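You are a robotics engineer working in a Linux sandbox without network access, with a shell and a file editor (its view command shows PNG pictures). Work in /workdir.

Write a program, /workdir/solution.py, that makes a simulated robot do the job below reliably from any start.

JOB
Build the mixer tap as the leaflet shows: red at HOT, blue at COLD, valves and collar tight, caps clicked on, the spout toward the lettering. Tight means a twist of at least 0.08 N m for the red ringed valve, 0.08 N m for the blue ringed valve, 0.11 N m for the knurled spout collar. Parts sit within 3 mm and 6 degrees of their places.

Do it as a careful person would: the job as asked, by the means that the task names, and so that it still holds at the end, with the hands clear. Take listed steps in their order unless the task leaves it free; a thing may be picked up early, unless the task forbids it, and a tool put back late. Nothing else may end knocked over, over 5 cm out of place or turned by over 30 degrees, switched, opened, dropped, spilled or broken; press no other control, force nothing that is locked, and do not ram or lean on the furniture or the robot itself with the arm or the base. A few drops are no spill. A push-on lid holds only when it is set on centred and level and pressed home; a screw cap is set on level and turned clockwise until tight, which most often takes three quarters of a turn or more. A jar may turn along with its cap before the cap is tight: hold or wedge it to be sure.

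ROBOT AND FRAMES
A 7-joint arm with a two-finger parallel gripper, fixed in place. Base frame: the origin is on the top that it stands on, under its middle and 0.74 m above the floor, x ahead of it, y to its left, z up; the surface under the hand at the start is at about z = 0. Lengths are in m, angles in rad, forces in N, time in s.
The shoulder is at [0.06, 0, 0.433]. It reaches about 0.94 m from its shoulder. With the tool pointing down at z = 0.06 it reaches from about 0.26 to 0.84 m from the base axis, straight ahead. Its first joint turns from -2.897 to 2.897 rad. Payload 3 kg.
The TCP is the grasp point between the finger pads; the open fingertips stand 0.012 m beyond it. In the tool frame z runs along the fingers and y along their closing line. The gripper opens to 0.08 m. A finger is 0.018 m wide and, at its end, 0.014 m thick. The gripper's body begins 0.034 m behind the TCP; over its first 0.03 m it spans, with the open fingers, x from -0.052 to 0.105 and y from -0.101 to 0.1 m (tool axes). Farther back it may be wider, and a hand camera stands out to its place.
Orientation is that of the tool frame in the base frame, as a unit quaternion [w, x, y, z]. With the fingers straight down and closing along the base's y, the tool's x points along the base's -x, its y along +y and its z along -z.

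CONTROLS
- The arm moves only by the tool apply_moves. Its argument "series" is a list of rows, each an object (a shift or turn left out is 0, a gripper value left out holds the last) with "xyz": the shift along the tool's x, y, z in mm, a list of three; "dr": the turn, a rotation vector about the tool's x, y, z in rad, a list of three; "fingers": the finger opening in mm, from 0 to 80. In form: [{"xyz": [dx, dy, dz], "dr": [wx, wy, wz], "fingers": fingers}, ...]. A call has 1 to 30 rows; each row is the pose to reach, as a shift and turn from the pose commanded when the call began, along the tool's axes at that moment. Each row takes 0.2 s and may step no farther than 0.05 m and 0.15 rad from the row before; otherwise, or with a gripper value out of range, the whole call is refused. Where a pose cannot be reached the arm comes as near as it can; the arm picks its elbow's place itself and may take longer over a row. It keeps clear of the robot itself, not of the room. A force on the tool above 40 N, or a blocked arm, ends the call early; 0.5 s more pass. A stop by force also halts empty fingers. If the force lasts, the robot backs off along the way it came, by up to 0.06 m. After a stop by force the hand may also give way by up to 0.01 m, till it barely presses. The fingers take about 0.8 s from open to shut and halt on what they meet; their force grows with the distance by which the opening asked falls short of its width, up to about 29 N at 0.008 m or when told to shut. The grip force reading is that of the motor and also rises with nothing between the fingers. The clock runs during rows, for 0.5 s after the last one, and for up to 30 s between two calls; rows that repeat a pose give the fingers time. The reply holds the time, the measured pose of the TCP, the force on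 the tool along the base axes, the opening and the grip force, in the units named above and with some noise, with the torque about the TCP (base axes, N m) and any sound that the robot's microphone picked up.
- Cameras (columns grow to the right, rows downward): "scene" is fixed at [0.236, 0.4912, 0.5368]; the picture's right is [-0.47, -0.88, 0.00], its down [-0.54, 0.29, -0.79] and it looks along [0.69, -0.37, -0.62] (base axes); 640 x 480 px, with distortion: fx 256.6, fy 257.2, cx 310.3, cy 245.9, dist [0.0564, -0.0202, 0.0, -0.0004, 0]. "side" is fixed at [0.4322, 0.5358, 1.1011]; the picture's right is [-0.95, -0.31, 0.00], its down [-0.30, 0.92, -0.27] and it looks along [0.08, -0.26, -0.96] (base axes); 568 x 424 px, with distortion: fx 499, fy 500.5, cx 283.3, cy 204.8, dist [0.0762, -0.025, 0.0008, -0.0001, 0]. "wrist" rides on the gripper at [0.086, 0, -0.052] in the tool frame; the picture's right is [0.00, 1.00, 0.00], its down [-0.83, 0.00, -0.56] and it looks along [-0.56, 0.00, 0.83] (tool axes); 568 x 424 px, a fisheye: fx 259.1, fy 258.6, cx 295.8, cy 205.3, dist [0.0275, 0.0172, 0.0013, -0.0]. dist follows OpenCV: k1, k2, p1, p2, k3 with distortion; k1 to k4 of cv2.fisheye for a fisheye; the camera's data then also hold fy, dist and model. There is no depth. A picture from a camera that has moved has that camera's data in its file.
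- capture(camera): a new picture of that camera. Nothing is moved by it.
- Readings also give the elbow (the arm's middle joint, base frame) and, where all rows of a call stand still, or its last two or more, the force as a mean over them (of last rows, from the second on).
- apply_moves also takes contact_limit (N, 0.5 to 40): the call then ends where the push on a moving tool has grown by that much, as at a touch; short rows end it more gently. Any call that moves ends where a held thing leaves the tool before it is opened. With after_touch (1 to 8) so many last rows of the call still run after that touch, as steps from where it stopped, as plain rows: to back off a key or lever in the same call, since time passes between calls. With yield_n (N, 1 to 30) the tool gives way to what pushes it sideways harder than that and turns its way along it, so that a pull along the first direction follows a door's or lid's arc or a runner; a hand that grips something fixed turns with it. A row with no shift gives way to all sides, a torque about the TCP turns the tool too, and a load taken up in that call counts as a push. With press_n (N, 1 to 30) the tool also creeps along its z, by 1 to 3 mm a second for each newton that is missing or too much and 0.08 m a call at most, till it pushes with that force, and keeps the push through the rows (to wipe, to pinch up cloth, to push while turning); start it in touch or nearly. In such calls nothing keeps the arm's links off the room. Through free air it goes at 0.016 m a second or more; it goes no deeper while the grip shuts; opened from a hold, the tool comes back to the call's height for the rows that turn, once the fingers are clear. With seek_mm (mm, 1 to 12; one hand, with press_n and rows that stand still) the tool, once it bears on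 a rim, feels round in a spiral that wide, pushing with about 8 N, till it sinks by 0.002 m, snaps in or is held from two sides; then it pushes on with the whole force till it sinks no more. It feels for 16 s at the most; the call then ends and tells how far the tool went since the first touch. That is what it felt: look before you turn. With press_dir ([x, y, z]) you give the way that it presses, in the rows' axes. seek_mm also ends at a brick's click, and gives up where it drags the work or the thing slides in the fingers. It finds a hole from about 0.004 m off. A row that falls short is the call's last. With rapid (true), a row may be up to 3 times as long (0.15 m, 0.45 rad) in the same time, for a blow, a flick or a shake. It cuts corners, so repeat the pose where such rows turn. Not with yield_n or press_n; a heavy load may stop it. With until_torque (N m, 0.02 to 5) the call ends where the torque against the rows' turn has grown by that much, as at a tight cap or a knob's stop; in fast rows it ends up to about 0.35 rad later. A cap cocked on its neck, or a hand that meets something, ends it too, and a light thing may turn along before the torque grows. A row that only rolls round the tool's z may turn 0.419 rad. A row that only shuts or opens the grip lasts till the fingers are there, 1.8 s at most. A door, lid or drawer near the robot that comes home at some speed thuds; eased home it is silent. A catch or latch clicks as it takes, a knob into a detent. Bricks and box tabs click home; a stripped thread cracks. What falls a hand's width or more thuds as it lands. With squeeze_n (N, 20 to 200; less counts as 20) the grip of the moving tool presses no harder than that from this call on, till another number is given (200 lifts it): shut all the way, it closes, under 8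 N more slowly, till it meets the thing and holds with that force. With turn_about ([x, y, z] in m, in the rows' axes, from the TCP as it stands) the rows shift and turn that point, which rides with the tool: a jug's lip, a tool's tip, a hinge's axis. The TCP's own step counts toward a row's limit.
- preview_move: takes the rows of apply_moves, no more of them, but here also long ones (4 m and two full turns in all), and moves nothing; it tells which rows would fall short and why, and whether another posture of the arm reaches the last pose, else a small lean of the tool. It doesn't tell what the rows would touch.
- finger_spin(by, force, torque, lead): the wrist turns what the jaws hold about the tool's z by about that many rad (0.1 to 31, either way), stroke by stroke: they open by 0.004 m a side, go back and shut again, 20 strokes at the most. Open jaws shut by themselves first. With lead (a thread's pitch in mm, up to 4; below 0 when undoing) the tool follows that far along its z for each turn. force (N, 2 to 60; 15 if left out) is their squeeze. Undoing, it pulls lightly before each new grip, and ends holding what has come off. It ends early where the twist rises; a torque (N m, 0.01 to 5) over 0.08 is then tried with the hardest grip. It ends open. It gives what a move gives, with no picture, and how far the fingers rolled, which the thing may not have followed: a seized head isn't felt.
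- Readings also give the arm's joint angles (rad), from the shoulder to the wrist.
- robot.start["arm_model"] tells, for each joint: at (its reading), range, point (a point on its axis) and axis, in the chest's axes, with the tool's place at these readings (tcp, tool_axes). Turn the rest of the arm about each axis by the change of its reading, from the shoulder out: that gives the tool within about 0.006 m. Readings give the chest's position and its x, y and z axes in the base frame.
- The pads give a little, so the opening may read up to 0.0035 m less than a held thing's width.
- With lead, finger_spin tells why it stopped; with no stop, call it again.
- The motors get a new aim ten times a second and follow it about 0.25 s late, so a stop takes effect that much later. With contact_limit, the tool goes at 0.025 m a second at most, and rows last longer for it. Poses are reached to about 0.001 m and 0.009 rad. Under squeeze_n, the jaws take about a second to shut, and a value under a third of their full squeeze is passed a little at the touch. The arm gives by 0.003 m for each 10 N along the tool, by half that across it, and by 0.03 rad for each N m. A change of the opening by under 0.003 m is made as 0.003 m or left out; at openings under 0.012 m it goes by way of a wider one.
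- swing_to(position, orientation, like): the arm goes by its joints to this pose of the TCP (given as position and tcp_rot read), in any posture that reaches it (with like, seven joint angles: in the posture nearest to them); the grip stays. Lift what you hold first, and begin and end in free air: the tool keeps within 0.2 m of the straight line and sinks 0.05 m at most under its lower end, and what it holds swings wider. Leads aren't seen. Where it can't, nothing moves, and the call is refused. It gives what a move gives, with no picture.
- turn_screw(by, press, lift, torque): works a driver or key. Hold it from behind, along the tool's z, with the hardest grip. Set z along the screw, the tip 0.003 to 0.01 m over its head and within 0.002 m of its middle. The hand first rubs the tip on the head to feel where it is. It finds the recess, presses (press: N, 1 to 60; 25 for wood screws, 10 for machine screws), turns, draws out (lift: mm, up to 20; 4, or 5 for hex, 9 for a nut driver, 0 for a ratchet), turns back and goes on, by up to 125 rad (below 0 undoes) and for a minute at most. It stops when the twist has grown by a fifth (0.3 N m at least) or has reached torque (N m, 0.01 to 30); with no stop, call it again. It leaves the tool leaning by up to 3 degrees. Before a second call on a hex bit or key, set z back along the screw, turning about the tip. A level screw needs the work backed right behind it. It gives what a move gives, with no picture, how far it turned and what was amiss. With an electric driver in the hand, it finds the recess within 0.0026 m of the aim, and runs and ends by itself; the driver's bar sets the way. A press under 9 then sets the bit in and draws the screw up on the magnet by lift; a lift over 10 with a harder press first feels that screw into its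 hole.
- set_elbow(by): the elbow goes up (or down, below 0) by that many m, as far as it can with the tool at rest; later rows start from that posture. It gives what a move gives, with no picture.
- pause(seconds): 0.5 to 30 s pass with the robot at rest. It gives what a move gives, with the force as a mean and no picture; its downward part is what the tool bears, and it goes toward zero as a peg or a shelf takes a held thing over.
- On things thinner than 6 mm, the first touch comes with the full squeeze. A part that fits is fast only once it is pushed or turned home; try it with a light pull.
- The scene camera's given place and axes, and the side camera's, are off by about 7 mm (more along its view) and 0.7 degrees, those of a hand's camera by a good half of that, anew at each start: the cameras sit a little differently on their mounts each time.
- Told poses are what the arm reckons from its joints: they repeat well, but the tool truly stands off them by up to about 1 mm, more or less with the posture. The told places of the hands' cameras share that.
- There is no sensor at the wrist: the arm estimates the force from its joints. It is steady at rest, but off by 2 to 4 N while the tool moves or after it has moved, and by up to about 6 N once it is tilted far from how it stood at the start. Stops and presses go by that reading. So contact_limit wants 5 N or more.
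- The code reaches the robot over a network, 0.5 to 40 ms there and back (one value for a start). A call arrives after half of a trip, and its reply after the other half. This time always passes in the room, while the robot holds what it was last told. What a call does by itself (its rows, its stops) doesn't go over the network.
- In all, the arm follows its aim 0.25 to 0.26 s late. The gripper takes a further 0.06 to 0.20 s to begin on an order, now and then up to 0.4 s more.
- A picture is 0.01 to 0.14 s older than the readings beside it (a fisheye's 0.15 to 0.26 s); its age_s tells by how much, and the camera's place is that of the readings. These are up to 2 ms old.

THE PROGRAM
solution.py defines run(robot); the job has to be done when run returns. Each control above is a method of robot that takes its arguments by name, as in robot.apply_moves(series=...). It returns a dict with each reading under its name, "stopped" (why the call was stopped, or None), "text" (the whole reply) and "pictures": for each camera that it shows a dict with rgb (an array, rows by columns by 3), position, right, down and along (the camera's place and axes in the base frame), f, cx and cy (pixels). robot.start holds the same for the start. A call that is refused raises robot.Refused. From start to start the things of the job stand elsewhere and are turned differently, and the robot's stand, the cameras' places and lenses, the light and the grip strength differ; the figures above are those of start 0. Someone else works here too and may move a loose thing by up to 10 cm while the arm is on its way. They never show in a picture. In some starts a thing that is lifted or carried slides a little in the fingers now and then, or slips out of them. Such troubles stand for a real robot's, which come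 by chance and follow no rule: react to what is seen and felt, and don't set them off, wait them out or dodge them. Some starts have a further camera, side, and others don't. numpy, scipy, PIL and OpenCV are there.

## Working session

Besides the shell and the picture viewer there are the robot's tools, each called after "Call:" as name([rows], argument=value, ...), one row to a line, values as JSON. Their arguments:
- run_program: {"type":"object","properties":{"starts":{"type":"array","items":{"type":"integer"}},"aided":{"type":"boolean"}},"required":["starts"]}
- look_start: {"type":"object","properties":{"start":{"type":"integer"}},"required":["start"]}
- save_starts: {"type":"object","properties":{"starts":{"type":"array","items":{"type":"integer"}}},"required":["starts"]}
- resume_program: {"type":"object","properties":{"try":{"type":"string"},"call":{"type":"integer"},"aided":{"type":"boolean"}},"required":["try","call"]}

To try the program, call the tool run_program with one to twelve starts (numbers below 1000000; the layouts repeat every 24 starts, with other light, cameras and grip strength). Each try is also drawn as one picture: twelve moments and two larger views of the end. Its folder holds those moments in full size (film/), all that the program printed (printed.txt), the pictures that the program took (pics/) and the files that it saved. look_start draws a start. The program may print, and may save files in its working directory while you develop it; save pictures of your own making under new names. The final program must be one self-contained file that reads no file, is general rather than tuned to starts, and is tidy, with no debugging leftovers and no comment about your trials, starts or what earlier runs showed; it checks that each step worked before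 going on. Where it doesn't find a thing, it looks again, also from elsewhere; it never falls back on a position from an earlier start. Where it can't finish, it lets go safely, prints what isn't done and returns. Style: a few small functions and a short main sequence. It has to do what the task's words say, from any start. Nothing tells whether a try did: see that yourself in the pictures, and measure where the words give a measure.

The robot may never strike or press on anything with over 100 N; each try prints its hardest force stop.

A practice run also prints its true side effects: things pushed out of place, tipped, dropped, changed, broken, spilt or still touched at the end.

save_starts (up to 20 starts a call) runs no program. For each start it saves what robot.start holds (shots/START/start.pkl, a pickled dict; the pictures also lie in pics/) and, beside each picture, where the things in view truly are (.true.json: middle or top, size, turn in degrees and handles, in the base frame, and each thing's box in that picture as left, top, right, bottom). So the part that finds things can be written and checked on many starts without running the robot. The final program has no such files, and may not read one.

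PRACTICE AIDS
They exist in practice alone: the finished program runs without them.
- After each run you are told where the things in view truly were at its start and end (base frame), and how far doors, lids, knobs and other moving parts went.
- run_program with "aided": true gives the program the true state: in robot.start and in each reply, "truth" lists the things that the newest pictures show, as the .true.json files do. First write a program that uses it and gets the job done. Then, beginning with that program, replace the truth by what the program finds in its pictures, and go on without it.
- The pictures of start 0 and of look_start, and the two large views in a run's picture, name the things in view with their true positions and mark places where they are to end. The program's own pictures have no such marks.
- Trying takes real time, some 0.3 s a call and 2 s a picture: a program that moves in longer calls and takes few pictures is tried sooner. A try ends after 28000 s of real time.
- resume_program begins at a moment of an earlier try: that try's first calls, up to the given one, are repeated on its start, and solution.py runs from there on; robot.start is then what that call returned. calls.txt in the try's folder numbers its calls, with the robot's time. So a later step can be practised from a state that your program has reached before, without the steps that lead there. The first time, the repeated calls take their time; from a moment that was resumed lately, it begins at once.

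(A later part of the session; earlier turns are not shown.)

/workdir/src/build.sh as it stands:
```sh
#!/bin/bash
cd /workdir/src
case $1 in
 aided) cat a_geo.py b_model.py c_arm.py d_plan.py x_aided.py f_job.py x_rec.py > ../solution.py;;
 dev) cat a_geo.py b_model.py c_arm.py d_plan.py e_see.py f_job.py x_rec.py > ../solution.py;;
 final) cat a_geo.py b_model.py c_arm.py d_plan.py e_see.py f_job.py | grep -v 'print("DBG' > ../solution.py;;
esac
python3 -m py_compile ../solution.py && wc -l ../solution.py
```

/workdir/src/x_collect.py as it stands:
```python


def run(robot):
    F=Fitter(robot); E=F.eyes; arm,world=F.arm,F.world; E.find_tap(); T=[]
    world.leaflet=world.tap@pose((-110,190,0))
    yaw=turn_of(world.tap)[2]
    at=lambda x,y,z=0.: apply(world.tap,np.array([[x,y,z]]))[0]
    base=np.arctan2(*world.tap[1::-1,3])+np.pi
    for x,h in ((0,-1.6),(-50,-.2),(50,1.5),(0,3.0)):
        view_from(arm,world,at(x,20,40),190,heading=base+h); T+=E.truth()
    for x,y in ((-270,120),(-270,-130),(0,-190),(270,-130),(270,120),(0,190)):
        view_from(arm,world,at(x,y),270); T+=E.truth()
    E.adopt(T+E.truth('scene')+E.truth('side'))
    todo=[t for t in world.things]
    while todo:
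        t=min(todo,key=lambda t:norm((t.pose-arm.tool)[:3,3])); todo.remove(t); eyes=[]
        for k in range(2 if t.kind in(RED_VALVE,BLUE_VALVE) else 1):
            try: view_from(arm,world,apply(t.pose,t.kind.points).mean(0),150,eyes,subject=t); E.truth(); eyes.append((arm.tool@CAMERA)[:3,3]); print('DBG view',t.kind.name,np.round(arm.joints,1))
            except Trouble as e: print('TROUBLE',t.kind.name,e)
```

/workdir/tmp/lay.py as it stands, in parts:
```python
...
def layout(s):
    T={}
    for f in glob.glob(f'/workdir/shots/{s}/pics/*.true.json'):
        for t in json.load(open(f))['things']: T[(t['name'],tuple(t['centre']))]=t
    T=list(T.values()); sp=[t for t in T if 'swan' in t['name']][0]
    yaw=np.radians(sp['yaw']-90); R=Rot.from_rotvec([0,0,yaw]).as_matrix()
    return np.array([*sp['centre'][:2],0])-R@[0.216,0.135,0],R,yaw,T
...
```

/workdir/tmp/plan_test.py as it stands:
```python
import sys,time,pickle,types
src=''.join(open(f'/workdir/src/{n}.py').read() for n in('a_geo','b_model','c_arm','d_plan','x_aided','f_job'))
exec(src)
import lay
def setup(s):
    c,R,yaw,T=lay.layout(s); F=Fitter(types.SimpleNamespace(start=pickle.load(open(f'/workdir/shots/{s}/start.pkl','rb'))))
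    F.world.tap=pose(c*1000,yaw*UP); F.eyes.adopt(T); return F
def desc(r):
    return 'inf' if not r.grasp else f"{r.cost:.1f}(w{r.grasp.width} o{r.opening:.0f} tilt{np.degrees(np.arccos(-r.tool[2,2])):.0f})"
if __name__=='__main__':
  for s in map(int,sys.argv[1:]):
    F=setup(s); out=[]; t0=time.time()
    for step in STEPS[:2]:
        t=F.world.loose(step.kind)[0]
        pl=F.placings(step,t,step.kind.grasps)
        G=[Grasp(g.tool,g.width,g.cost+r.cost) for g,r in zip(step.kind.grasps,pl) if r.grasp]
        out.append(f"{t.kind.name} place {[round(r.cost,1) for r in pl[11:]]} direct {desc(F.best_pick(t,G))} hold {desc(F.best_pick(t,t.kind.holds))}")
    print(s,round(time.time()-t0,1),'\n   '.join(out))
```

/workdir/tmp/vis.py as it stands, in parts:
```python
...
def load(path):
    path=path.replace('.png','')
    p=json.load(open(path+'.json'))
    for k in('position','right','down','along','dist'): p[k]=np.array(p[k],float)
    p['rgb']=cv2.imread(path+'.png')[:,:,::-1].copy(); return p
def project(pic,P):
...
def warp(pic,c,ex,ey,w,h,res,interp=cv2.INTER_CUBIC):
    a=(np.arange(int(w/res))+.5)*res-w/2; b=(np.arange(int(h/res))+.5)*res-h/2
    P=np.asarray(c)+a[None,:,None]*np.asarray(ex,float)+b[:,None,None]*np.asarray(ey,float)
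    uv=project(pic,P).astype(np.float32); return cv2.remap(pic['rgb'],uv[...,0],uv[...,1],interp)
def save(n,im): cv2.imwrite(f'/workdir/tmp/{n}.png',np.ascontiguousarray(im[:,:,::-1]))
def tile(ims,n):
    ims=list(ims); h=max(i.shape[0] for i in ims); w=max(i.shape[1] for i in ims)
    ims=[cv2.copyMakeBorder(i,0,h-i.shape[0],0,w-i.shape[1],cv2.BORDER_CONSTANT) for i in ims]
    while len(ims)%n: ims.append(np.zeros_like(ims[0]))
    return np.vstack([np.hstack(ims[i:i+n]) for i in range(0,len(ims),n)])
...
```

Call:
run_program(starts=[24,25,26,27,28,29,30,31,32,33,34,35], aided=true)

```text
start 24: the program ran to its end; ended at 133 s after 76 calls; force stops 0; side effects: none; picture: runs/016_start24/film.png
truly, at the start (base frame, m): valve shroud middle [0.819, 0.31, 0.012], turned -178.0 degrees; cross handle middle [0.708, 0.453, 0.009], turned 49.0 degrees; valve shroud middle [0.316, 0.303, 0.012], turned -147.0 degrees; cross handle middle [0.381, 0.237, 0.009], turned 45.0 degrees; spout bush middle [0.459, 0.339, 0.02], turned -56.0 degrees; swan neck spout middle [0.522, -0.05, 0.106], turned -45.0 degrees; red ringed valve middle [0.735, 0.102, 0.011], turned -57.0 degrees; red handle cap middle [0.726, 0.382, 0.007], turned -12.0 degrees; blue ringed valve middle [0.631, 0.118, 0.011], turned -40.0 degrees; blue handle cap middle [0.415, -0.009, 0.007], turned -33.0 degrees; knurled spout collar middle [0.435, -0.167, 0.014], turned 111.0 degrees
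truly, at the end (base frame, m): valve shroud middle [0.819, 0.31, 0.012], turned -178.0 degrees; cross handle middle [0.708, 0.453, 0.009], turned 49.0 degrees; valve shroud middle [0.316, 0.303, 0.012], turned -147.0 degrees; cross handle middle [0.381, 0.237, 0.009], turned 45.0 degrees; spout bush middle [0.395, 0.395, 0.02], turned -56.0 degrees; swan neck spout middle [0.522, -0.05, 0.106], turned -45.0 degrees; red ringed valve middle [0.735, 0.102, 0.011], turned -57.0 degrees; red handle cap middle [0.726, 0.382, 0.007], turned -12.0 degrees; blue ringed valve middle [0.631, 0.118, 0.011], turned -40.0 degrees; blue handle cap middle [0.415, -0.009, 0.007], turned -33.0 degrees; knurled spout collar middle [0.435, -0.167, 0.014], turned 111.0 degrees; leaflet middle [0.858, 0.015, 0.133], turned -139.0 degrees
 | cpu 18

start 25: the program ran to its end; ended at 128 s after 74 calls; force stops 0; side effects: none; picture: runs/016_start25/film.png
truly, at the start (base frame, m): valve shroud middle [0.524, 0.169, 0.012], turned 124.0 degrees; cross handle middle [0.521, -0.006, 0.009], turned 56.0 degrees; valve shroud middle [0.583, 0.556, 0.012], turned 102.0 degrees; cross handle middle [0.649, 0.272, 0.009], turned 119.0 degrees; spout bush middle [0.334, 0.095, 0.02], turned 143.0 degrees; swan neck spout middle [0.468, 0.545, 0.106], turned 135.0 degrees; red ringed valve middle [0.388, 0.395, 0.011], turned -32.0 degrees; red handle cap middle [0.267, 0.078, 0.007], turned 152.0 degrees; blue ringed valve middle [0.429, 0.44, 0.011], turned -20.0 degrees; blue handle cap middle [0.57, 0.478, 0.007], turned 1.0 degrees; knurled spout collar middle [0.725, 0.439, 0.014], turned -168.0 degrees
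truly, at the end (base frame, m): valve shroud middle [0.524, 0.169, 0.012], turned 124.0 degrees; cross handle middle [0.521, -0.006, 0.009], turned 56.0 degrees; valve shroud middle [0.583, 0.556, 0.012], turned 102.0 degrees; cross handle middle [0.649, 0.272, 0.009], turned 119.0 degrees; spout bush middle [0.334, 0.095, 0.02], turned 143.0 degrees; swan neck spout middle [0.468, 0.545, 0.106], turned 135.0 degrees; red ringed valve middle [0.388, 0.395, 0.011], turned -32.0 degrees; red handle cap middle [0.267, 0.078, 0.007], turned 152.0 degrees; blue ringed valve middle [0.429, 0.44, 0.011], turned -20.0 degrees; blue handle cap middle [0.57, 0.478, 0.007], turned 1.0 degrees; knurled spout collar middle [0.725, 0.439, 0.014], turned -168.0 degrees
 | cpu 18

start 26: the program ran to its end; ended at 123 s after 73 calls; force stops 0; side effects: none; picture: runs/016_start26/film.png
truly, at the start (base frame, m): valve shroud middle [0.468, 0.339, 0.012], turned 32.0 degrees; cross handle middle [0.839, 0.176, 0.009], turned 109.0 degrees; valve shroud middle [0.331, -0.104, 0.012], turned 106.0 degrees; cross handle middle [0.354, 0.216, 0.009], turned 94.0 degrees; spout bush middle [0.639, 0.379, 0.02], turned -57.0 degrees; swan neck spout middle [0.558, -0.086, 0.106], turned -45.0 degrees; red ringed valve middle [0.705, -0.039, 0.011], turned 94.0 degrees; red handle cap middle [0.778, 0.4, 0.007], turned 37.0 degrees; blue ringed valve middle [0.622, 0.05, 0.011], turned -40.0 degrees; blue handle cap middle [0.485, -0.023, 0.007], turned 147.0 degrees; knurled spout collar middle [0.356, -0.009, 0.014], turned 111.0 degrees
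truly, at the end (base frame, m): valve shroud middle [0.468, 0.339, 0.012], turned 32.0 degrees; cross handle middle [0.839, 0.176, 0.009], turned 109.0 degrees; valve shroud middle [0.331, -0.104, 0.012], turned 106.0 degrees; cross handle middle [0.354, 0.216, 0.009], turned 94.0 degrees; spout bush middle [0.639, 0.379, 0.02], turned -57.0 degrees; swan neck spout middle [0.558, -0.086, 0.106], turned -45.0 degrees; red ringed valve middle [0.705, -0.039, 0.011], turned 94.0 degrees; red handle cap middle [0.778, 0.4, 0.007], turned 37.0 degrees; blue ringed valve middle [0.622, 0.05, 0.011], turned -40.0 degrees; blue handle cap middle [0.485, -0.023, 0.007], turned 147.0 degrees; knurled spout collar middle [0.356, -0.009, 0.014], turned 111.0 degrees; leaflet middle [0.864, -0.053, 0.133], turned -131.0 degrees
 | cpu 16

start 27: the program ran to its end; ended at 137 s after 75 calls; force stops 0; side effects: none; picture: runs/016_start27/film.png
truly, at the start (base frame, m): valve shroud middle [0.758, -0.303, 0.012], turned 28.0 degrees; cross handle middle [0.796, -0.166, 0.009], turned -180.0 degrees; valve shroud middle [0.09, -0.317, 0.012], turned -116.0 degrees; cross handle middle [0.221, -0.255, 0.009], turned -111.0 degrees; spout bush middle [0.616, -0.102, 0.02], turned -88.0 degrees; swan neck spout middle [0.234, -0.405, 0.106], turned -90.0 degrees; red ringed valve middle [0.545, -0.377, 0.011], turned 37.0 degrees; red handle cap middle [0.577, -0.147, 0.007], turned 140.0 degrees; blue ringed valve middle [0.416, -0.446, 0.011], turned 87.0 degrees; blue handle cap middle [0.221, -0.324, 0.007], turned 103.0 degrees; knurled spout collar middle [0.124, -0.215, 0.014], turned -28.0 degrees
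truly, at the end (base frame, m): valve shroud middle [0.758, -0.303, 0.012], turned 28.0 degrees; cross handle middle [0.796, -0.166, 0.009], turned -180.0 degrees; valve shroud middle [0.09, -0.317, 0.012], turned -116.0 degrees; cross handle middle [0.221, -0.255, 0.009], turned -111.0 degrees; spout bush middle [0.616, -0.102, 0.02], turned -88.0 degrees; swan neck spout middle [0.234, -0.405, 0.106], turned -90.0 degrees; red ringed valve middle [0.545, -0.377, 0.011], turned 37.0 degrees; red handle cap middle [0.577, -0.147, 0.007], turned 140.0 degrees; blue ringed valve middle [0.416, -0.446, 0.011], turned 87.0 degrees; blue handle cap middle [0.221, -0.324, 0.007], turned 103.0 degrees; knurled spout collar middle [0.124, -0.215, 0.014], turned -28.0 degrees; leaflet middle [0.637, -0.605, 0.133], turned -178.0 degrees
 | cpu 18

start 28: the program ran to its end; ended at 132 s after 76 calls; force stops 0; side effects: none; picture: runs/016_start28/film.png
truly, at the start (base frame, m): valve shroud middle [0.404, 0.18, 0.012], turned -82.0 degrees; cross handle middle [0.489, 0.085, 0.009], turned -51.0 degrees; valve shroud middle [0.696, 0.094, 0.012], turned -75.0 degrees; cross handle middle [0.658, 0.005, 0.009], turned -176.0 degrees; spout bush middle [0.269, 0.252, 0.02], turned -36.0 degrees; swan neck spout middle [0.816, 0.355, 0.106], turned 90.0 degrees; red ringed valve middle [0.52, 0.407, 0.011], turned 117.0 degrees; red handle cap middle [0.366, 0.365, 0.007], turned -136.0 degrees; blue ringed valve middle [0.698, 0.402, 0.011], turned -115.0 degrees; blue handle cap middle [0.847, 0.185, 0.007], turned 124.0 degrees; knurled spout collar middle [0.825, 0.002, 0.014], turned 76.0 degrees
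truly, at the end (base frame, m): valve shroud middle [0.404, 0.18, 0.012], turned -82.0 degrees; cross handle middle [0.489, 0.085, 0.009], turned -51.0 degrees; valve shroud middle [0.696, 0.094, 0.012], turned -75.0 degrees; cross handle middle [0.658, 0.005, 0.009], turned -176.0 degrees; spout bush middle [0.269, 0.252, 0.02], turned -36.0 degrees; swan neck spout middle [0.816, 0.355, 0.106], turned 90.0 degrees; red ringed valve middle [0.52, 0.407, 0.011], turned 117.0 degrees; red handle cap middle [0.366, 0.365, 0.007], turned -136.0 degrees; blue ringed valve middle [0.698, 0.402, 0.011], turned -115.0 degrees; blue handle cap middle [0.847, 0.185, 0.007], turned 124.0 degrees; knurled spout collar middle [0.825, 0.002, 0.014], turned 76.0 degrees; leaflet middle [0.515, 0.547, 0.133], turned -1.0 degrees
 | cpu 17

start 29: the program ran to its end; ended at 130 s after 76 calls; force stops 0; side effects: none; picture: runs/016_start29/film.png
truly, at the start (base frame, m): valve shroud middle [0.456, 0.039, 0.012], turned -152.0 degrees; cross handle middle [0.275, 0.305, 0.009], turned -148.0 degrees; valve shroud middle [0.544, 0.061, 0.012], turned -57.0 degrees; cross handle middle [0.74, 0.133, 0.009], turned -86.0 degrees; spout bush middle [0.409, 0.102, 0.02], turned -21.0 degrees; swan neck spout middle [0.716, 0.355, 0.106], turned 90.0 degrees; red ringed valve middle [0.465, 0.399, 0.011], turned 93.0 degrees; red handle cap middle [0.275, 0.167, 0.007], turned -114.0 degrees; blue ringed valve middle [0.531, 0.31, 0.011], turned -90.0 degrees; blue handle cap middle [0.775, 0.266, 0.007], turned 148.0 degrees; knurled spout collar middle [0.792, 0.031, 0.014], turned -42.0 degrees
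truly, at the end (base frame, m): valve shroud middle [0.456, 0.039, 0.012], turned -152.0 degrees; cross handle middle [0.275, 0.305, 0.009], turned -148.0 degrees; valve shroud middle [0.544, 0.061, 0.012], turned -57.0 degrees; cross handle middle [0.74, 0.133, 0.009], turned -86.0 degrees; spout bush middle [0.409, 0.102, 0.02], turned -21.0 degrees; swan neck spout middle [0.716, 0.355, 0.106], turned 90.0 degrees; red ringed valve middle [0.465, 0.399, 0.011], turned 93.0 degrees; red handle cap middle [0.275, 0.167, 0.007], turned -114.0 degrees; blue ringed valve middle [0.531, 0.31, 0.011], turned -90.0 degrees; blue handle cap middle [0.775, 0.266, 0.007], turned 148.0 degrees; knurled spout collar middle [0.792, 0.031, 0.014], turned -42.0 degrees; leaflet middle [0.34, 0.557, 0.133], turned -4.0 degrees
 | cpu 17

start 30: the program ran to its end; ended at 122 s after 73 calls; force stops 0; side effects: none; picture: runs/016_start30/film.png
truly, at the start (base frame, m): valve shroud middle [0.405, 0.422, 0.012], turned -67.0 degrees; cross handle middle [0.728, 0.254, 0.009], turned -144.0 degrees; valve shroud middle [0.288, -0.028, 0.012], turned 125.0 degrees; cross handle middle [0.353, 0.221, 0.009], turned 129.0 degrees; spout bush middle [0.786, 0.437, 0.02], turned -52.0 degrees; swan neck spout middle [0.452, -0.121, 0.106], turned -45.0 degrees; red ringed valve middle [0.646, 0.116, 0.011], turned 81.0 degrees; red handle cap middle [0.762, 0.37, 0.007], turned -35.0 degrees; blue ringed valve middle [0.545, 0.037, 0.011], turned -63.0 degrees; blue handle cap middle [0.378, -0.072, 0.007], turned 106.0 degrees; knurled spout collar middle [0.299, -0.187, 0.014], turned -61.0 degrees
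truly, at the end (base frame, m): valve shroud middle [0.405, 0.422, 0.012], turned -67.0 degrees; cross handle middle [0.728, 0.254, 0.009], turned -144.0 degrees; valve shroud middle [0.288, -0.028, 0.012], turned 125.0 degrees; cross handle middle [0.353, 0.221, 0.009], turned 129.0 degrees; spout bush middle [0.786, 0.437, 0.02], turned -52.0 degrees; swan neck spout middle [0.452, -0.121, 0.106], turned -45.0 degrees; red ringed valve middle [0.646, 0.116, 0.011], turned 81.0 degrees; red handle cap middle [0.762, 0.37, 0.007], turned -35.0 degrees; blue ringed valve middle [0.545, 0.037, 0.011], turned -63.0 degrees; blue handle cap middle [0.378, -0.072, 0.007], turned 106.0 degrees; knurled spout collar middle [0.299, -0.187, 0.014], turned -61.0 degrees
 | cpu 17

start 31: the program ran to its end; ended at 126 s after 74 calls; force stops 0; side effects: none; picture: runs/016_start31/film.png
truly, at the start (base frame, m): valve shroud middle [0.776, 0.122, 0.012], turned 138.0 degrees; cross handle middle [0.577, 0.389, 0.009], turned 174.0 degrees; valve shroud middle [0.396, -0.196, 0.012], turned 7.0 degrees; cross handle middle [0.522, 0.291, 0.009], turned 74.0 degrees; spout bush middle [0.827, 0.328, 0.02], turned -136.0 degrees; swan neck spout middle [0.522, -0.121, 0.106], turned -45.0 degrees; red ringed valve middle [0.704, 0.06, 0.051], turned -135.0 degrees; red handle cap middle [0.841, 0.286, 0.007], turned -146.0 degrees; blue ringed valve middle [0.7, -0.013, 0.011], turned 117.0 degrees; blue handle cap middle [0.362, 0.029, 0.007], turned -126.0 degrees; knurled spout collar middle [0.328, 0.099, 0.014], turned -161.0 degrees; leaflet middle [0.89, -0.035, 0.133], turned -138.0 degrees
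truly, at the end (base frame, m): valve shroud middle [0.776, 0.122, 0.012], turned 138.0 degrees; cross handle middle [0.577, 0.389, 0.009], turned 174.0 degrees; valve shroud middle [0.396, -0.196, 0.012], turned 7.0 degrees; cross handle middle [0.522, 0.291, 0.009], turned 74.0 degrees; spout bush middle [0.827, 0.328, 0.02], turned -136.0 degrees; swan neck spout middle [0.522, -0.121, 0.106], turned -45.0 degrees; red ringed valve middle [0.704, 0.06, 0.051], turned -135.0 degrees; red handle cap middle [0.841, 0.286, 0.007], turned -146.0 degrees; blue ringed valve middle [0.7, -0.013, 0.011], turned 117.0 degrees; blue handle cap middle [0.362, 0.029, 0.007], turned -126.0 degrees; knurled spout collar middle [0.328, 0.099, 0.014], turned -161.0 degrees
 | cpu 21

start 32: the program ran to its end; ended at 115 s after 73 calls; force stops 0; side effects: none; picture: runs/016_start32/film.png
truly, at the start (base frame, m): valve shroud middle [0.11, 0.45, 0.012], turned 42.0 degrees; cross handle middle [0.189, 0.141, 0.009], turned -91.0 degrees; valve shroud middle [0.734, 0.361, 0.012], turned -5.0 degrees; cross handle middle [0.499, 0.175, 0.009], turned 81.0 degrees; spout bush middle [0.403, 0.158, 0.02], turned 150.0 degrees; swan neck spout middle [0.616, 0.455, 0.106], turned 90.0 degrees; red ringed valve middle [0.39, 0.512, 0.011], turned 111.0 degrees; red handle cap middle [0.145, 0.286, 0.007], turned 101.0 degrees; blue ringed valve middle [0.442, 0.516, 0.011], turned -56.0 degrees; blue handle cap middle [0.661, 0.389, 0.007], turned -42.0 degrees; knurled spout collar middle [0.657, 0.302, 0.014], turned 27.0 degrees
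truly, at the end (base frame, m): valve shroud middle [0.11, 0.45, 0.012], turned 42.0 degrees; valve shroud middle [0.734, 0.361, 0.012], turned -5.0 degrees; cross handle middle [0.499, 0.175, 0.009], turned 81.0 degrees; spout bush middle [0.403, 0.158, 0.02], turned 150.0 degrees; swan neck spout middle [0.616, 0.455, 0.106], turned 90.0 degrees; red ringed valve middle [0.39, 0.512, 0.011], turned 111.0 degrees; red handle cap middle [0.145, 0.286, 0.007], turned 101.0 degrees; blue ringed valve middle [0.442, 0.516, 0.011], turned -56.0 degrees; blue handle cap middle [0.661, 0.389, 0.007], turned -42.0 degrees; knurled spout collar middle [0.657, 0.302, 0.014], turned 27.0 degrees; leaflet middle [0.331, 0.653, 0.133], turned -4.0 degrees
 | cpu 16

start 33: the program ran to its end; ended at 116 s after 73 calls; force stops 0; side effects: none; picture: runs/016_start33/film.png
truly, at the start (base frame, m): valve shroud middle [0.813, 0.085, 0.012], turned -178.0 degrees; cross handle middle [0.432, 0.345, 0.009], turned -116.0 degrees; valve shroud middle [0.462, 0.208, 0.012], turned -86.0 degrees; cross handle middle [0.345, 0.051, 0.009], turned 52.0 degrees; spout bush middle [0.631, 0.313, 0.02], turned -161.0 degrees; swan neck spout middle [0.522, -0.121, 0.106], turned -45.0 degrees; red ringed valve middle [0.755, 0.035, 0.011], turned -74.0 degrees; red handle cap middle [0.756, 0.241, 0.007], turned 173.0 degrees; blue ringed valve middle [0.691, -0.032, 0.011], turned 109.0 degrees; blue handle cap middle [0.405, 0.006, 0.007], turned -71.0 degrees; knurled spout collar middle [0.43, -0.076, 0.014], turned 36.0 degrees
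truly, at the end (base frame, m): valve shroud middle [0.813, 0.085, 0.012], turned -178.0 degrees; cross handle middle [0.432, 0.345, 0.009], turned -116.0 degrees; valve shroud middle [0.462, 0.208, 0.012], turned -86.0 degrees; cross handle middle [0.345, 0.051, 0.009], turned 52.0 degrees; spout bush middle [0.631, 0.313, 0.02], turned -161.0 degrees; swan neck spout middle [0.522, -0.121, 0.106], turned -45.0 degrees; red ringed valve middle [0.755, 0.035, 0.011], turned -74.0 degrees; red handle cap middle [0.756, 0.241, 0.007], turned 173.0 degrees; blue ringed valve middle [0.691, -0.032, 0.011], turned 109.0 degrees; blue handle cap middle [0.405, 0.006, 0.007], turned -71.0 degrees; knurled spout collar middle [0.43, -0.076, 0.014], turned 36.0 degrees; leaflet middle [0.883, -0.059, 0.133], turned -136.0 degrees
 | cpu 17

start 34: the program ran to its end; ended at 127 s after 74 calls; force stops 0; side effects: none; picture: runs/016_start34/film.png
truly, at the start (base frame, m): valve shroud middle [0.241, 0.072, 0.012], turned 129.0 degrees; cross handle middle [0.359, 0.125, 0.009], turned -63.0 degrees; valve shroud middle [0.833, 0.002, 0.012], turned 47.0 degrees; cross handle middle [0.646, -0.019, 0.009], turned -143.0 degrees; spout bush middle [0.503, -0.015, 0.02], turned 148.0 degrees; swan neck spout middle [0.816, 0.255, 0.106], turned 90.0 degrees; red ringed valve middle [0.615, 0.307, 0.011], turned 55.0 degrees; red handle cap middle [0.29, 0.213, 0.007], turned 149.0 degrees; blue ringed valve middle [0.63, 0.255, 0.051], turned 0.0 degrees; blue handle cap middle [0.851, 0.147, 0.007], turned -161.0 degrees; knurled spout collar middle [0.857, 0.2, 0.014], turned -7.0 degrees; leaflet middle [0.47, 0.45, 0.133], turned -1.0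 degrees
truly, at the end (base frame, m): valve shroud middle [0.241, 0.072, 0.012], turned 129.0 degrees; cross handle middle [0.359, 0.125, 0.009], turned -63.0 degrees; valve shroud middle [0.833, 0.002, 0.012], turned 47.0 degrees; cross handle middle [0.646, -0.019, 0.009], turned -143.0 degrees; spout bush middle [0.503, -0.015, 0.02], turned 148.0 degrees; swan neck spout middle [0.816, 0.255, 0.106], turned 90.0 degrees; red ringed valve middle [0.615, 0.307, 0.011], turned 55.0 degrees; red handle cap middle [0.29, 0.213, 0.007], turned 149.0 degrees; blue ringed valve middle [0.63, 0.255, 0.051], turned 0.0 degrees; blue handle cap middle [0.851, 0.147, 0.007], turned -161.0 degrees; knurled spout collar middle [0.857, 0.2, 0.014], turned -7.0 degrees; leaflet middle [0.47, 0.45, 0.133], turned -1.0 degrees
 | cpu 23

start 35: the program ran to its end; ended at 124 s after 71 calls; force stops 0; side effects: none; picture: runs/016_start35/film.png
truly, at the start (base frame, m): valve shroud middle [0.16, 0.534, 0.012], turned 166.0 degrees; cross handle middle [0.343, 0.631, 0.009], turned 57.0 degrees; valve shroud middle [0.163, 0.376, 0.012], turned -138.0 degrees; cross handle middle [0.186, 0.102, 0.009], turned 134.0 degrees; spout bush middle [0.276, 0.749, 0.02], turned 54.0 degrees; swan neck spout middle [0.455, 0.084, 0.106], turned 0.0 degrees; red ringed valve middle [0.507, 0.331, 0.011], turned -150.0 degrees; red handle cap middle [0.303, 0.531, 0.007], turned 13.0 degrees; blue ringed valve middle [0.501, 0.292, 0.011], turned -159.0 degrees; blue handle cap middle [0.3, 0.069, 0.007], turned -29.0 degrees; knurled spout collar middle [0.245, -0.033, 0.014], turned 137.0 degrees
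truly, at the end (base frame, m): valve shroud middle [0.16, 0.534, 0.012], turned 166.0 degrees; cross handle middle [0.343, 0.631, 0.009], turned 57.0 degrees; valve shroud middle [0.163, 0.376, 0.012], turned -138.0 degrees; cross handle middle [0.186, 0.102, 0.009], turned 134.0 degrees; spout bush middle [0.276, 0.749, 0.02], turned 54.0 degrees; swan neck spout middle [0.455, 0.084, 0.106], turned 0.0 degrees; red ringed valve middle [0.53, 0.368, 0.011], turned -148.0 degrees; red handle cap middle [0.303, 0.531, 0.007], turned 13.0 degrees; blue ringed valve middle [0.501, 0.292, 0.011], turned -159.0 degrees; blue handle cap middle [0.3, 0.069, 0.007], turned -29.0 degrees; knurled spout collar middle [0.245, -0.033, 0.014], turned 137.0 degrees; leaflet middle [0.66, 0.441, 0.133], turned -86.0 degrees
TROUBLE blue cap no free way for the hand | cpu 17
```

```bash
cd /workdir; grep -h -v 'DBG view' runs/*_start{24..35}/log.txt 2>/dev/null | cut -c1-420 | head -30
```

```text
TROUBLE blue cap no free way for the hand
```

Call:
run_program(starts=[36,37,38,39,40,41,42,43,44,45,46,47], aided=true)

```text
start 36: the program ran to its end; ended at 33 s after 15 calls; force stops 0; side effects: none; picture: runs/017_start36/film.png
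truly, at the start (base frame, m): valve shroud middle [0.25, 0.021, 0.012], turned -132.0 degrees; cross handle middle [0.236, -0.064, 0.009], turned -167.0 degrees; valve shroud middle [0.704, 0.296, 0.012], turned 167.0 degrees; cross handle middle [0.621, 0.036, 0.009], turned -92.0 degrees; spout bush middle [0.248, 0.274, 0.02], turned 164.0 degrees; swan neck spout middle [0.566, 0.305, 0.106], turned 90.0 degrees; red ringed valve middle [0.355, 0.262, 0.011], turned 112.0 degrees; red handle cap middle [0.15, 0.232, 0.007], turned -156.0 degrees; blue ringed valve middle [0.394, 0.261, 0.035], turned 99.0 degrees; blue handle cap middle [0.63, 0.127, 0.007], turned -35.0 degrees; knurled spout collar middle [0.748, 0.091, 0.014], turned -140.0 degrees
truly, at the end (base frame, m): valve shroud middle [0.25, 0.021, 0.012], turned -132.0 degrees; cross handle middle [0.236, -0.064, 0.009], turned -167.0 degrees; valve shroud middle [0.704, 0.296, 0.012], turned 167.0 degrees; cross handle middle [0.621, 0.036, 0.009], turned -92.0 degrees; spout bush middle [0.248, 0.274, 0.02], turned 164.0 degrees; swan neck spout middle [0.566, 0.305, 0.106], turned 90.0 degrees; red ringed valve middle [0.355, 0.262, 0.011], turned 112.0 degrees; red handle cap middle [0.15, 0.232, 0.007], turned -156.0 degrees; blue ringed valve middle [0.394, 0.261, 0.035], turned 99.0 degrees; blue handle cap middle [0.63, 0.127, 0.007], turned -35.0 degrees; knurled spout collar middle [0.748, 0.091, 0.014], turned -140.0 degrees; leaflet middle [0.277, 0.51, 0.133], turned 1.0 degrees
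    ~~~~~~~~~^^^^^^^^^^^^^^^^^^^^^^^
  File "solution.py", line 488, in view_from
    raise Trouble("no place to look from")
<run_path>.Trouble: no place to look from | cpu 11

start 37: the program ran to its end; ended at 130 s after 75 calls; force stops 0; side effects: none; picture: runs/017_start37/film.png
truly, at the start (base frame, m): valve shroud middle [0.424, 0.313, 0.012], turned -42.0 degrees; cross handle middle [0.712, 0.217, 0.009], turned 8.0 degrees; valve shroud middle [0.361, 0.14, 0.012], turned 141.0 degrees; cross handle middle [0.261, 0.073, 0.009], turned -9.0 degrees; spout bush middle [0.628, 0.293, 0.02], turned 74.0 degrees; swan neck spout middle [0.452, -0.192, 0.106], turned -45.0 degrees; red ringed valve middle [0.657, -0.083, 0.011], turned -149.0 degrees; red handle cap middle [0.698, 0.042, 0.007], turned -179.0 degrees; blue ringed valve middle [0.602, -0.122, 0.011], turned 111.0 degrees; blue handle cap middle [0.38, -0.154, 0.007], turned -165.0 degrees; knurled spout collar middle [0.278, -0.139, 0.014], turned 61.0 degrees
truly, at the end (base frame, m): valve shroud middle [0.424, 0.313, 0.012], turned -42.0 degrees; cross handle middle [0.712, 0.217, 0.009], turned 8.0 degrees; valve shroud middle [0.361, 0.14, 0.012], turned 141.0 degrees; cross handle middle [0.261, 0.073, 0.009], turned -9.0 degrees; spout bush middle [0.628, 0.293, 0.02], turned 74.0 degrees; swan neck spout middle [0.452, -0.192, 0.106], turned -45.0 degrees; red ringed valve middle [0.657, -0.083, 0.011], turned -149.0 degrees; red handle cap middle [0.698, 0.042, 0.007], turned -179.0 degrees; blue ringed valve middle [0.602, -0.122, 0.011], turned 111.0 degrees; blue handle cap middle [0.38, -0.154, 0.007], turned -165.0 degrees; knurled spout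 collar middle [0.278, -0.139, 0.014], turned 61.0 degrees; leaflet middle [0.776, -0.149, 0.133], turned -132.0 degrees
 | cpu 17

start 38: the program ran to its end; ended at 128 s after 75 calls; force stops 0; side effects: none; picture: runs/017_start38/film.png
truly, at the start (base frame, m): valve shroud middle [0.323, 0.242, 0.012], turned 112.0 degrees; cross handle middle [0.084, 0.324, 0.009], turned 13.0 degrees; valve shroud middle [0.44, 0.314, 0.012], turned -21.0 degrees; cross handle middle [0.537, 0.676, 0.009], turned -151.0 degrees; spout bush middle [0.411, 0.375, 0.02], turned -160.0 degrees; swan neck spout middle [0.397, 0.687, 0.106], turned 135.0 degrees; red ringed valve middle [0.246, 0.468, 0.011], turned 129.0 degrees; red handle cap middle [0.254, 0.222, 0.007], turned 161.0 degrees; blue ringed valve middle [0.285, 0.639, 0.011], turned 128.0 degrees; blue handle cap middle [0.474, 0.622, 0.007], turned 160.0 degrees; knurled spout collar middle [0.649, 0.497, 0.014], turned -38.0 degrees
truly, at the end (base frame, m): valve shroud middle [0.323, 0.242, 0.012], turned 112.0 degrees; cross handle middle [0.084, 0.324, 0.009], turned 13.0 degrees; valve shroud middle [0.44, 0.314, 0.012], turned -21.0 degrees; cross handle middle [0.537, 0.676, 0.009], turned -151.0 degrees; spout bush middle [0.411, 0.375, 0.02], turned -160.0 degrees; swan neck spout middle [0.397, 0.687, 0.106], turned 135.0 degrees; red ringed valve middle [0.246, 0.468, 0.011], turned 129.0 degrees; red handle cap middle [0.254, 0.222, 0.007], turned 161.0 degrees; blue ringed valve middle [0.285, 0.639, 0.011], turned 128.0 degrees; blue handle cap middle [0.474, 0.622, 0.007], turned 160.0 degrees; knurled spout collar middle [0.649, 0.497, 0.014], turned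 -38.0 degrees; leaflet middle [-0.019, 0.557, 0.133], turned 44.0 degrees
 | cpu 17

start 39: the program ran to its end; ended at 131 s after 75 calls; force stops 0; side effects: none; picture: runs/017_start39/film.png
truly, at the start (base frame, m): valve shroud middle [0.748, 0.239, 0.012], turned -135.0 degrees; cross handle middle [0.487, 0.427, 0.009], turned -123.0 degrees; valve shroud middle [0.252, 0.224, 0.012], turned 168.0 degrees; cross handle middle [0.346, 0.324, 0.009], turned 153.0 degrees; spout bush middle [0.748, 0.315, 0.02], turned -79.0 degrees; swan neck spout middle [0.487, -0.015, 0.106], turned -45.0 degrees; red ringed valve middle [0.679, 0.116, 0.011], turned -37.0 degrees; red handle cap middle [0.811, 0.361, 0.007], turned 22.0 degrees; blue ringed valve middle [0.619, 0.117, 0.051], turned -135.0 degrees; blue handle cap middle [0.349, 0.092, 0.007], turned 36.0 degrees; knurled spout collar middle [0.349, 0.021, 0.014], turned -140.0 degrees
truly, at the end (base frame, m): valve shroud middle [0.748, 0.239, 0.012], turned -135.0 degrees; cross handle middle [0.487, 0.427, 0.009], turned -123.0 degrees; valve shroud middle [0.252, 0.224, 0.012], turned 168.0 degrees; cross handle middle [0.346, 0.324, 0.009], turned 153.0 degrees; spout bush middle [0.748, 0.315, 0.02], turned -79.0 degrees; swan neck spout middle [0.487, -0.015, 0.106], turned -45.0 degrees; red ringed valve middle [0.679, 0.116, 0.011], turned -37.0 degrees; red handle cap middle [0.811, 0.361, 0.007], turned 22.0 degrees; blue ringed valve middle [0.619, 0.117, 0.051], turned -135.0 degrees; blue handle cap middle [0.349, 0.092, 0.007], turned 36.0 degrees; knurled spout collar middle [0.349, 0.021, 0.014], turned -140.0 degrees; leaflet middle [0.878, 0.113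, 0.133], turned -133.0 degrees
 | cpu 21

start 40: the program ran to its end; ended at 118 s after 74 calls; force stops 0; side effects: none; picture: runs/017_start40/film.png
truly, at the start (base frame, m): valve shroud middle [0.223, 0.404, 0.012], turned -21.0 degrees; cross handle middle [0.179, 0.239, 0.009], turned 44.0 degrees; valve shroud middle [0.667, 0.052, 0.012], turned 69.0 degrees; cross handle middle [0.451, 0.113, 0.009], turned 42.0 degrees; spout bush middle [0.313, 0.173, 0.02], turned -40.0 degrees; swan neck spout middle [0.666, 0.405, 0.106], turned 90.0 degrees; red ringed valve middle [0.409, 0.45, 0.011], turned -106.0 degrees; red handle cap middle [0.234, 0.346, 0.007], turned -77.0 degrees; blue ringed valve middle [0.501, 0.486, 0.011], turned -52.0 degrees; blue handle cap middle [0.691, 0.34, 0.007], turned -37.0 degrees; knurled spout collar middle [0.843, 0.251, 0.014], turned 88.0 degrees
truly, at the end (base frame, m): valve shroud middle [0.223, 0.404, 0.012], turned -21.0 degrees; cross handle middle [0.179, 0.239, 0.009], turned 44.0 degrees; valve shroud middle [0.667, 0.052, 0.012], turned 69.0 degrees; cross handle middle [0.451, 0.113, 0.009], turned 42.0 degrees; spout bush middle [0.313, 0.173, 0.02], turned -40.0 degrees; swan neck spout middle [0.666, 0.405, 0.106], turned 90.0 degrees; red ringed valve middle [0.409, 0.45, 0.011], turned -106.0 degrees; red handle cap middle [0.234, 0.346, 0.007], turned -77.0 degrees; blue ringed valve middle [0.501, 0.486, 0.011], turned -52.0 degrees; blue handle cap middle [0.691, 0.34, 0.007], turned -37.0 degrees; knurled spout collar middle [0.843, 0.251, 0.014], turned 88.0 degrees; leaflet middle [0.275, 0.602, 0.133], turned 3.0 degrees
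 | cpu 16

start 41: the program ran to its end; ended at 125 s after 76 calls; force stops 0; side effects: none; picture: runs/017_start41/film.png
truly, at the start (base frame, m): valve shroud middle [0.254, 0.256, 0.012], turned 134.0 degrees; cross handle middle [0.36, 0.143, 0.009], turned 103.0 degrees; valve shroud middle [0.582, 0.126, 0.012], turned 143.0 degrees; cross handle middle [0.501, 0.156, 0.009], turned -72.0 degrees; spout bush middle [0.123, 0.39, 0.02], turned -53.0 degrees; swan neck spout middle [0.716, 0.455, 0.106], turned 90.0 degrees; red ringed valve middle [0.46, 0.455, 0.051], turned 0.0 degrees; red handle cap middle [0.21, 0.4, 0.007], turned -170.0 degrees; blue ringed valve middle [0.536, 0.552, 0.011], turned -176.0 degrees; blue handle cap middle [0.736, 0.299, 0.007], turned 54.0 degrees; knurled spout collar middle [0.815, 0.148, 0.014], turned -175.0 degrees
truly, at the end (base frame, m): valve shroud middle [0.254, 0.256, 0.012], turned 134.0 degrees; cross handle middle [0.36, 0.143, 0.009], turned 103.0 degrees; valve shroud middle [0.582, 0.126, 0.012], turned 143.0 degrees; cross handle middle [0.501, 0.156, 0.009], turned -72.0 degrees; spout bush middle [0.123, 0.39, 0.02], turned -53.0 degrees; swan neck spout middle [0.716, 0.455, 0.106], turned 90.0 degrees; red ringed valve middle [0.46, 0.455, 0.051], turned 0.0 degrees; red handle cap middle [0.21, 0.4, 0.007], turned -170.0 degrees; blue ringed valve middle [0.536, 0.552, 0.011], turned -176.0 degrees; blue handle cap middle [0.736, 0.299, 0.007], turned 54.0 degrees; knurled spout collar middle [0.815, 0.148, 0.014], turned -175.0 degrees; leaflet middle [0.295, 0.626, 0.133], turned 11.0 degrees
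 | cpu 19

start 42: the program ran to its end; ended at 134 s after 74 calls; force stops 0; side effects: none; picture: runs/017_start42/film.png
truly, at the start (base frame, m): valve shroud middle [0.22, 0.729, 0.012], turned 143.0 degrees; cross handle middle [0.083, 0.789, 0.009], turned -78.0 degrees; valve shroud middle [0.34, 0.067, 0.012], turned 124.0 degrees; cross handle middle [0.129, 0.516, 0.009], turned -53.0 degrees; spout bush middle [0.42, 0.662, 0.02], turned 167.0 degrees; swan neck spout middle [0.455, 0.284, 0.106], turned 0.0 degrees; red ringed valve middle [0.403, 0.51, 0.011], turned 179.0 degrees; red handle cap middle [0.373, 0.751, 0.007], turned -94.0 degrees; blue ringed valve middle [0.418, 0.474, 0.026], turned -71.0 degrees; blue handle cap middle [0.407, 0.259, 0.007], turned -113.0 degrees; knurled spout collar middle [0.286, 0.218, 0.014], turned 30.0 degrees
truly, at the end (base frame, m): valve shroud middle [0.22, 0.729, 0.012], turned 143.0 degrees; cross handle middle [0.083, 0.789, 0.009], turned -78.0 degrees; valve shroud middle [0.34, 0.067, 0.012], turned 124.0 degrees; cross handle middle [0.129, 0.516, 0.009], turned -53.0 degrees; spout bush middle [0.42, 0.662, 0.02], turned 167.0 degrees; swan neck spout middle [0.455, 0.284, 0.106], turned 0.0 degrees; red ringed valve middle [0.403, 0.51, 0.011], turned 179.0 degrees; red handle cap middle [0.373, 0.751, 0.007], turned -94.0 degrees; blue ringed valve middle [0.418, 0.474, 0.026], turned -71.0 degrees; blue handle cap middle [0.407, 0.259, 0.007], turned -113.0 degrees; knurled spout collar middle [0.286, 0.218, 0.014], turned 30.0 degrees
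 | cpu 22

start 43: the program ran to its end; ended at 137 s after 77 calls; force stops 0; side effects: none; picture: runs/017_start43/film.png
truly, at the start (base frame, m): valve shroud middle [0.43, 0.733, 0.012], turned -120.0 degrees; cross handle middle [0.242, 0.672, 0.009], turned -32.0 degrees; valve shroud middle [0.185, 0.388, 0.012], turned 127.0 degrees; cross handle middle [0.227, 0.078, 0.009], turned -3.0 degrees; spout bush middle [0.171, 0.536, 0.02], turned -33.0 degrees; swan neck spout middle [0.455, 0.184, 0.106], turned 0.0 degrees; red ringed valve middle [0.406, 0.4, 0.011], turned 3.0 degrees; red handle cap middle [0.397, 0.673, 0.007], turned -137.0 degrees; blue ringed valve middle [0.503, 0.31, 0.011], turned 162.0 degrees; blue handle cap middle [0.285, 0.156, 0.007], turned 8.0 degrees; knurled spout collar middle [0.363, -0.048, 0.014], turned 107.0 degrees
truly, at the end (base frame, m): valve shroud middle [0.43, 0.733, 0.012], turned -120.0 degrees; cross handle middle [0.242, 0.672, 0.009], turned -32.0 degrees; valve shroud middle [0.185, 0.388, 0.012], turned 127.0 degrees; cross handle middle [0.227, 0.078, 0.009], turned -3.0 degrees; spout bush middle [0.171, 0.536, 0.02], turned -33.0 degrees; swan neck spout middle [0.455, 0.184, 0.106], turned 0.0 degrees; red ringed valve middle [0.406, 0.4, 0.011], turned 3.0 degrees; red handle cap middle [0.397, 0.673, 0.007], turned -137.0 degrees; blue ringed valve middle [0.503, 0.31, 0.011], turned 162.0 degrees; blue handle cap middle [0.285, 0.156, 0.007], turned 8.0 degrees; knurled spout collar middle [0.363, -0.048, 0.014], turned 107.0 degrees; leaflet middle [0.623, 0.601, 0.133], turned -76.0 degrees
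 | cpu 17

start 44: the program ran to its end; ended at 119 s after 74 calls; force stops 0; side effects: none; picture: runs/017_start44/film.png
truly, at the start (base frame, m): valve shroud middle [0.15, 0.422, 0.012], turned -51.0 degrees; cross handle middle [0.25, 0.144, 0.009], turned 133.0 degrees; valve shroud middle [0.671, 0.15, 0.012], turned -162.0 degrees; cross handle middle [0.447, 0.074, 0.009], turned 72.0 degrees; spout bush middle [0.351, 0.223, 0.02], turned -114.0 degrees; swan neck spout middle [0.616, 0.455, 0.106], turned 90.0 degrees; red ringed valve middle [0.36, 0.404, 0.011], turned 87.0 degrees; red handle cap middle [0.057, 0.35, 0.007], turned 85.0 degrees; blue ringed valve middle [0.426, 0.414, 0.011], turned -92.0 degrees; blue handle cap middle [0.652, 0.308, 0.007], turned -159.0 degrees; knurled spout collar middle [0.74, 0.291, 0.014], turned 98.0 degrees; leaflet middle [0.385, 0.614, 0.133], turned -6.0 degrees
truly, at the end (base frame, m): valve shroud middle [0.15, 0.422, 0.012], turned -51.0 degrees; cross handle middle [0.25, 0.144, 0.009], turned 133.0 degrees; valve shroud middle [0.671, 0.15, 0.012], turned -162.0 degrees; cross handle middle [0.447, 0.074, 0.009], turned 72.0 degrees; spout bush middle [0.351, 0.223, 0.02], turned -114.0 degrees; swan neck spout middle [0.616, 0.455, 0.106], turned 90.0 degrees; red ringed valve middle [0.36, 0.404, 0.011], turned 87.0 degrees; red handle cap middle [0.057, 0.35, 0.007], turned 85.0 degrees; blue ringed valve middle [0.426, 0.414, 0.011], turned -92.0 degrees; blue handle cap middle [0.652, 0.308, 0.007], turned -159.0 degrees; knurled spout collar middle [0.74, 0.291, 0.014], turned 98.0 degrees; leaflet middle [0.385, 0.614, 0.133], turned -6.0 degrees
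 | cpu 16

start 45: the program ran to its end; ended at 128 s after 75 calls; force stops 0; side effects: none; picture: runs/017_start45/film.png
truly, at the start (base frame, m): valve shroud middle [0.831, 0.299, 0.012], turned 106.0 degrees; cross handle middle [0.616, 0.377, 0.009], turned 33.0 degrees; valve shroud middle [0.522, 0.345, 0.012], turned 44.0 degrees; cross handle middle [0.373, -0.151, 0.009], turned -28.0 degrees; spout bush middle [0.786, 0.254, 0.02], turned 79.0 degrees; swan neck spout middle [0.522, -0.05, 0.106], turned -45.0 degrees; red ringed valve middle [0.74, 0.102, 0.011], turned 134.0 degrees; red handle cap middle [0.758, 0.198, 0.007], turned 108.0 degrees; blue ringed valve middle [0.609, 0.107, 0.011], turned 135.0 degrees; blue handle cap middle [0.445, 0.035, 0.007], turned -12.0 degrees; knurled spout collar middle [0.246, 0.215, 0.014], turned 144.0 degrees
truly, at the end (base frame, m): valve shroud middle [0.831, 0.299, 0.012], turned 106.0 degrees; cross handle middle [0.616, 0.377, 0.009], turned 33.0 degrees; valve shroud middle [0.522, 0.345, 0.012], turned 44.0 degrees; cross handle middle [0.373, -0.151, 0.009], turned -28.0 degrees; spout bush middle [0.786, 0.254, 0.02], turned 79.0 degrees; swan neck spout middle [0.522, -0.05, 0.106], turned -45.0 degrees; red ringed valve middle [0.74, 0.102, 0.011], turned 134.0 degrees; red handle cap middle [0.758, 0.198, 0.007], turned 108.0 degrees; blue ringed valve middle [0.609, 0.107, 0.011], turned 135.0 degrees; blue handle cap middle [0.445, 0.035, 0.007], turned -12.0 degrees; knurled spout collar middle [0.155, 0.181, 0.014], turned 147.0 degrees
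 | cpu 16

start 46: the program ran to its end; ended at 120 s after 73 calls; force stops 0; side effects: none; picture: runs/017_start46/film.png
truly, at the start (base frame, m): valve shroud middle [0.654, 0.333, 0.012], turned 117.0 degrees; cross handle middle [0.756, 0.133, 0.009], turned -47.0 degrees; valve shroud middle [0.444, 0.136, 0.012], turned -159.0 degrees; cross handle middle [0.295, -0.013, 0.009], turned 5.0 degrees; spout bush middle [0.52, 0.264, 0.02], turned 157.0 degrees; swan neck spout middle [0.487, -0.156, 0.106], turned -45.0 degrees; red ringed valve middle [0.63, 0.05, 0.011], turned -63.0 degrees; red handle cap middle [0.678, 0.271, 0.007], turned 39.0 degrees; blue ringed valve middle [0.638, -0.068, 0.011], turned 128.0 degrees; blue handle cap middle [0.454, -0.09, 0.007], turned 78.0 degrees; knurled spout collar middle [0.364, -0.119, 0.014], turned -8.0 degrees
truly, at the end (base frame, m): valve shroud middle [0.654, 0.333, 0.012], turned 117.0 degrees; cross handle middle [0.756, 0.133, 0.009], turned -47.0 degrees; valve shroud middle [0.444, 0.136, 0.012], turned -159.0 degrees; cross handle middle [0.295, -0.013, 0.009], turned 5.0 degrees; spout bush middle [0.52, 0.264, 0.02], turned 157.0 degrees; swan neck spout middle [0.487, -0.156, 0.106], turned -45.0 degrees; red ringed valve middle [0.63, 0.05, 0.011], turned -63.0 degrees; red handle cap middle [0.678, 0.271, 0.007], turned 39.0 degrees; blue ringed valve middle [0.638, -0.068, 0.011], turned 128.0 degrees; blue handle cap middle [0.454, -0.09, 0.007], turned 78.0 degrees; knurled spout collar middle [0.364, -0.119, 0.014], turned -8.0 degrees
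 | cpu 16

start 47: the program ran to its end; ended at 133 s after 75 calls; force stops 0; side effects: none; picture: runs/017_start47/film.png
truly, at the start (base frame, m): valve shroud middle [0.355, 0.147, 0.012], turned 172.0 degrees; cross handle middle [0.21, 0.195, 0.009], turned 71.0 degrees; valve shroud middle [0.781, 0.316, 0.012], turned -84.0 degrees; cross handle middle [0.52, 0.076, 0.009], turned -23.0 degrees; spout bush middle [0.42, 0.422, 0.02], turned 177.0 degrees; swan neck spout middle [0.766, 0.405, 0.106], turned 90.0 degrees; red ringed valve middle [0.49, 0.465, 0.011], turned 93.0 degrees; red handle cap middle [0.299, 0.312, 0.007], turned 21.0 degrees; blue ringed valve middle [0.572, 0.445, 0.011], turned -90.0 degrees; blue handle cap middle [0.716, 0.357, 0.007], turned 110.0 degrees; knurled spout collar middle [0.804, 0.164, 0.014], turned 180.0 degrees
truly, at the end (base frame, m): valve shroud middle [0.355, 0.147, 0.012], turned 172.0 degrees; cross handle middle [0.21, 0.195, 0.009], turned 71.0 degrees; valve shroud middle [0.781, 0.316, 0.012], turned -84.0 degrees; cross handle middle [0.52, 0.076, 0.009], turned -23.0 degrees; spout bush middle [0.42, 0.422, 0.02], turned 177.0 degrees; swan neck spout middle [0.766, 0.405, 0.106], turned 90.0 degrees; red ringed valve middle [0.49, 0.465, 0.011], turned 93.0 degrees; red handle cap middle [0.299, 0.312, 0.007], turned 21.0 degrees; blue ringed valve middle [0.572, 0.445, 0.011], turned -90.0 degrees; blue handle cap middle [0.716, 0.357, 0.007], turned 110.0 degrees; knurled spout collar middle [0.804, 0.164, 0.014], turned 180.0 degrees; leaflet middle [0.485, 0.585, 0.133], turned -4.0 degrees
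 | cpu 16
```

```bash
cd /workdir; cd tmp && cat > data.py <<'E'
import glob,pickle,json,cv2,numpy as np
import vis
def rundir(s,n='*'): return sorted(glob.glob(f'/workdir/runs/{n}_start{s}'))[-1]
def dataset(s,n='01[67]'):
    D=rundir(s,n); log=pickle.load(open(D+'/log.pkl','rb')); f=[x for x in sorted(glob.glob(D+'/pics/*.png'),key=lambda x:int(x.split('/')[-1].split('_')[0])) if not x.split('/')[-1].startswith('000')]
    assert len(f)==len(log),(len(f),len(log))
    for l,x in zip(log,f): l['pic']=vis.load(x); l['file']=x
    return log
def startpics(s,n='01[67]'): return {x.split('_')[-1][:-4]:vis.load(x) for x in glob.glob(rundir(s,n)+'/pics/000*.png')}
E
python3 - <<'E'
from data import *; import lay
ims=[]
for s in range(24,48):
    if s==36: continue
    L=dataset(s); c,R,yaw,T=lay.layout(s-24)
    V=[np.array(t['centre']) for t in T if 'ringed' in t['name']]
    best=None
    for v in V:
        W=[l['pic'] for l in L if l['cam']=='wrist']
        def sc(p):
            d=v-p['position']; u=vis.project(p,v); return np.linalg.norm(d)+np.hypot(*d[:2])*1.5+(1 if not(30<u[1]<240 and 60<u[0]<500) else 0)
        p=min(W,key=sc); im=vis.warp(p,v,R[:,0],-R[:,1],.12,.1,.0005); cv2.putText(im,str(s-24),(3,18),0,.6,(255,255,0),2); ims.append(im)
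vis.save('a',vis.tile(ims,8))
E
```

```text
(no output)
```

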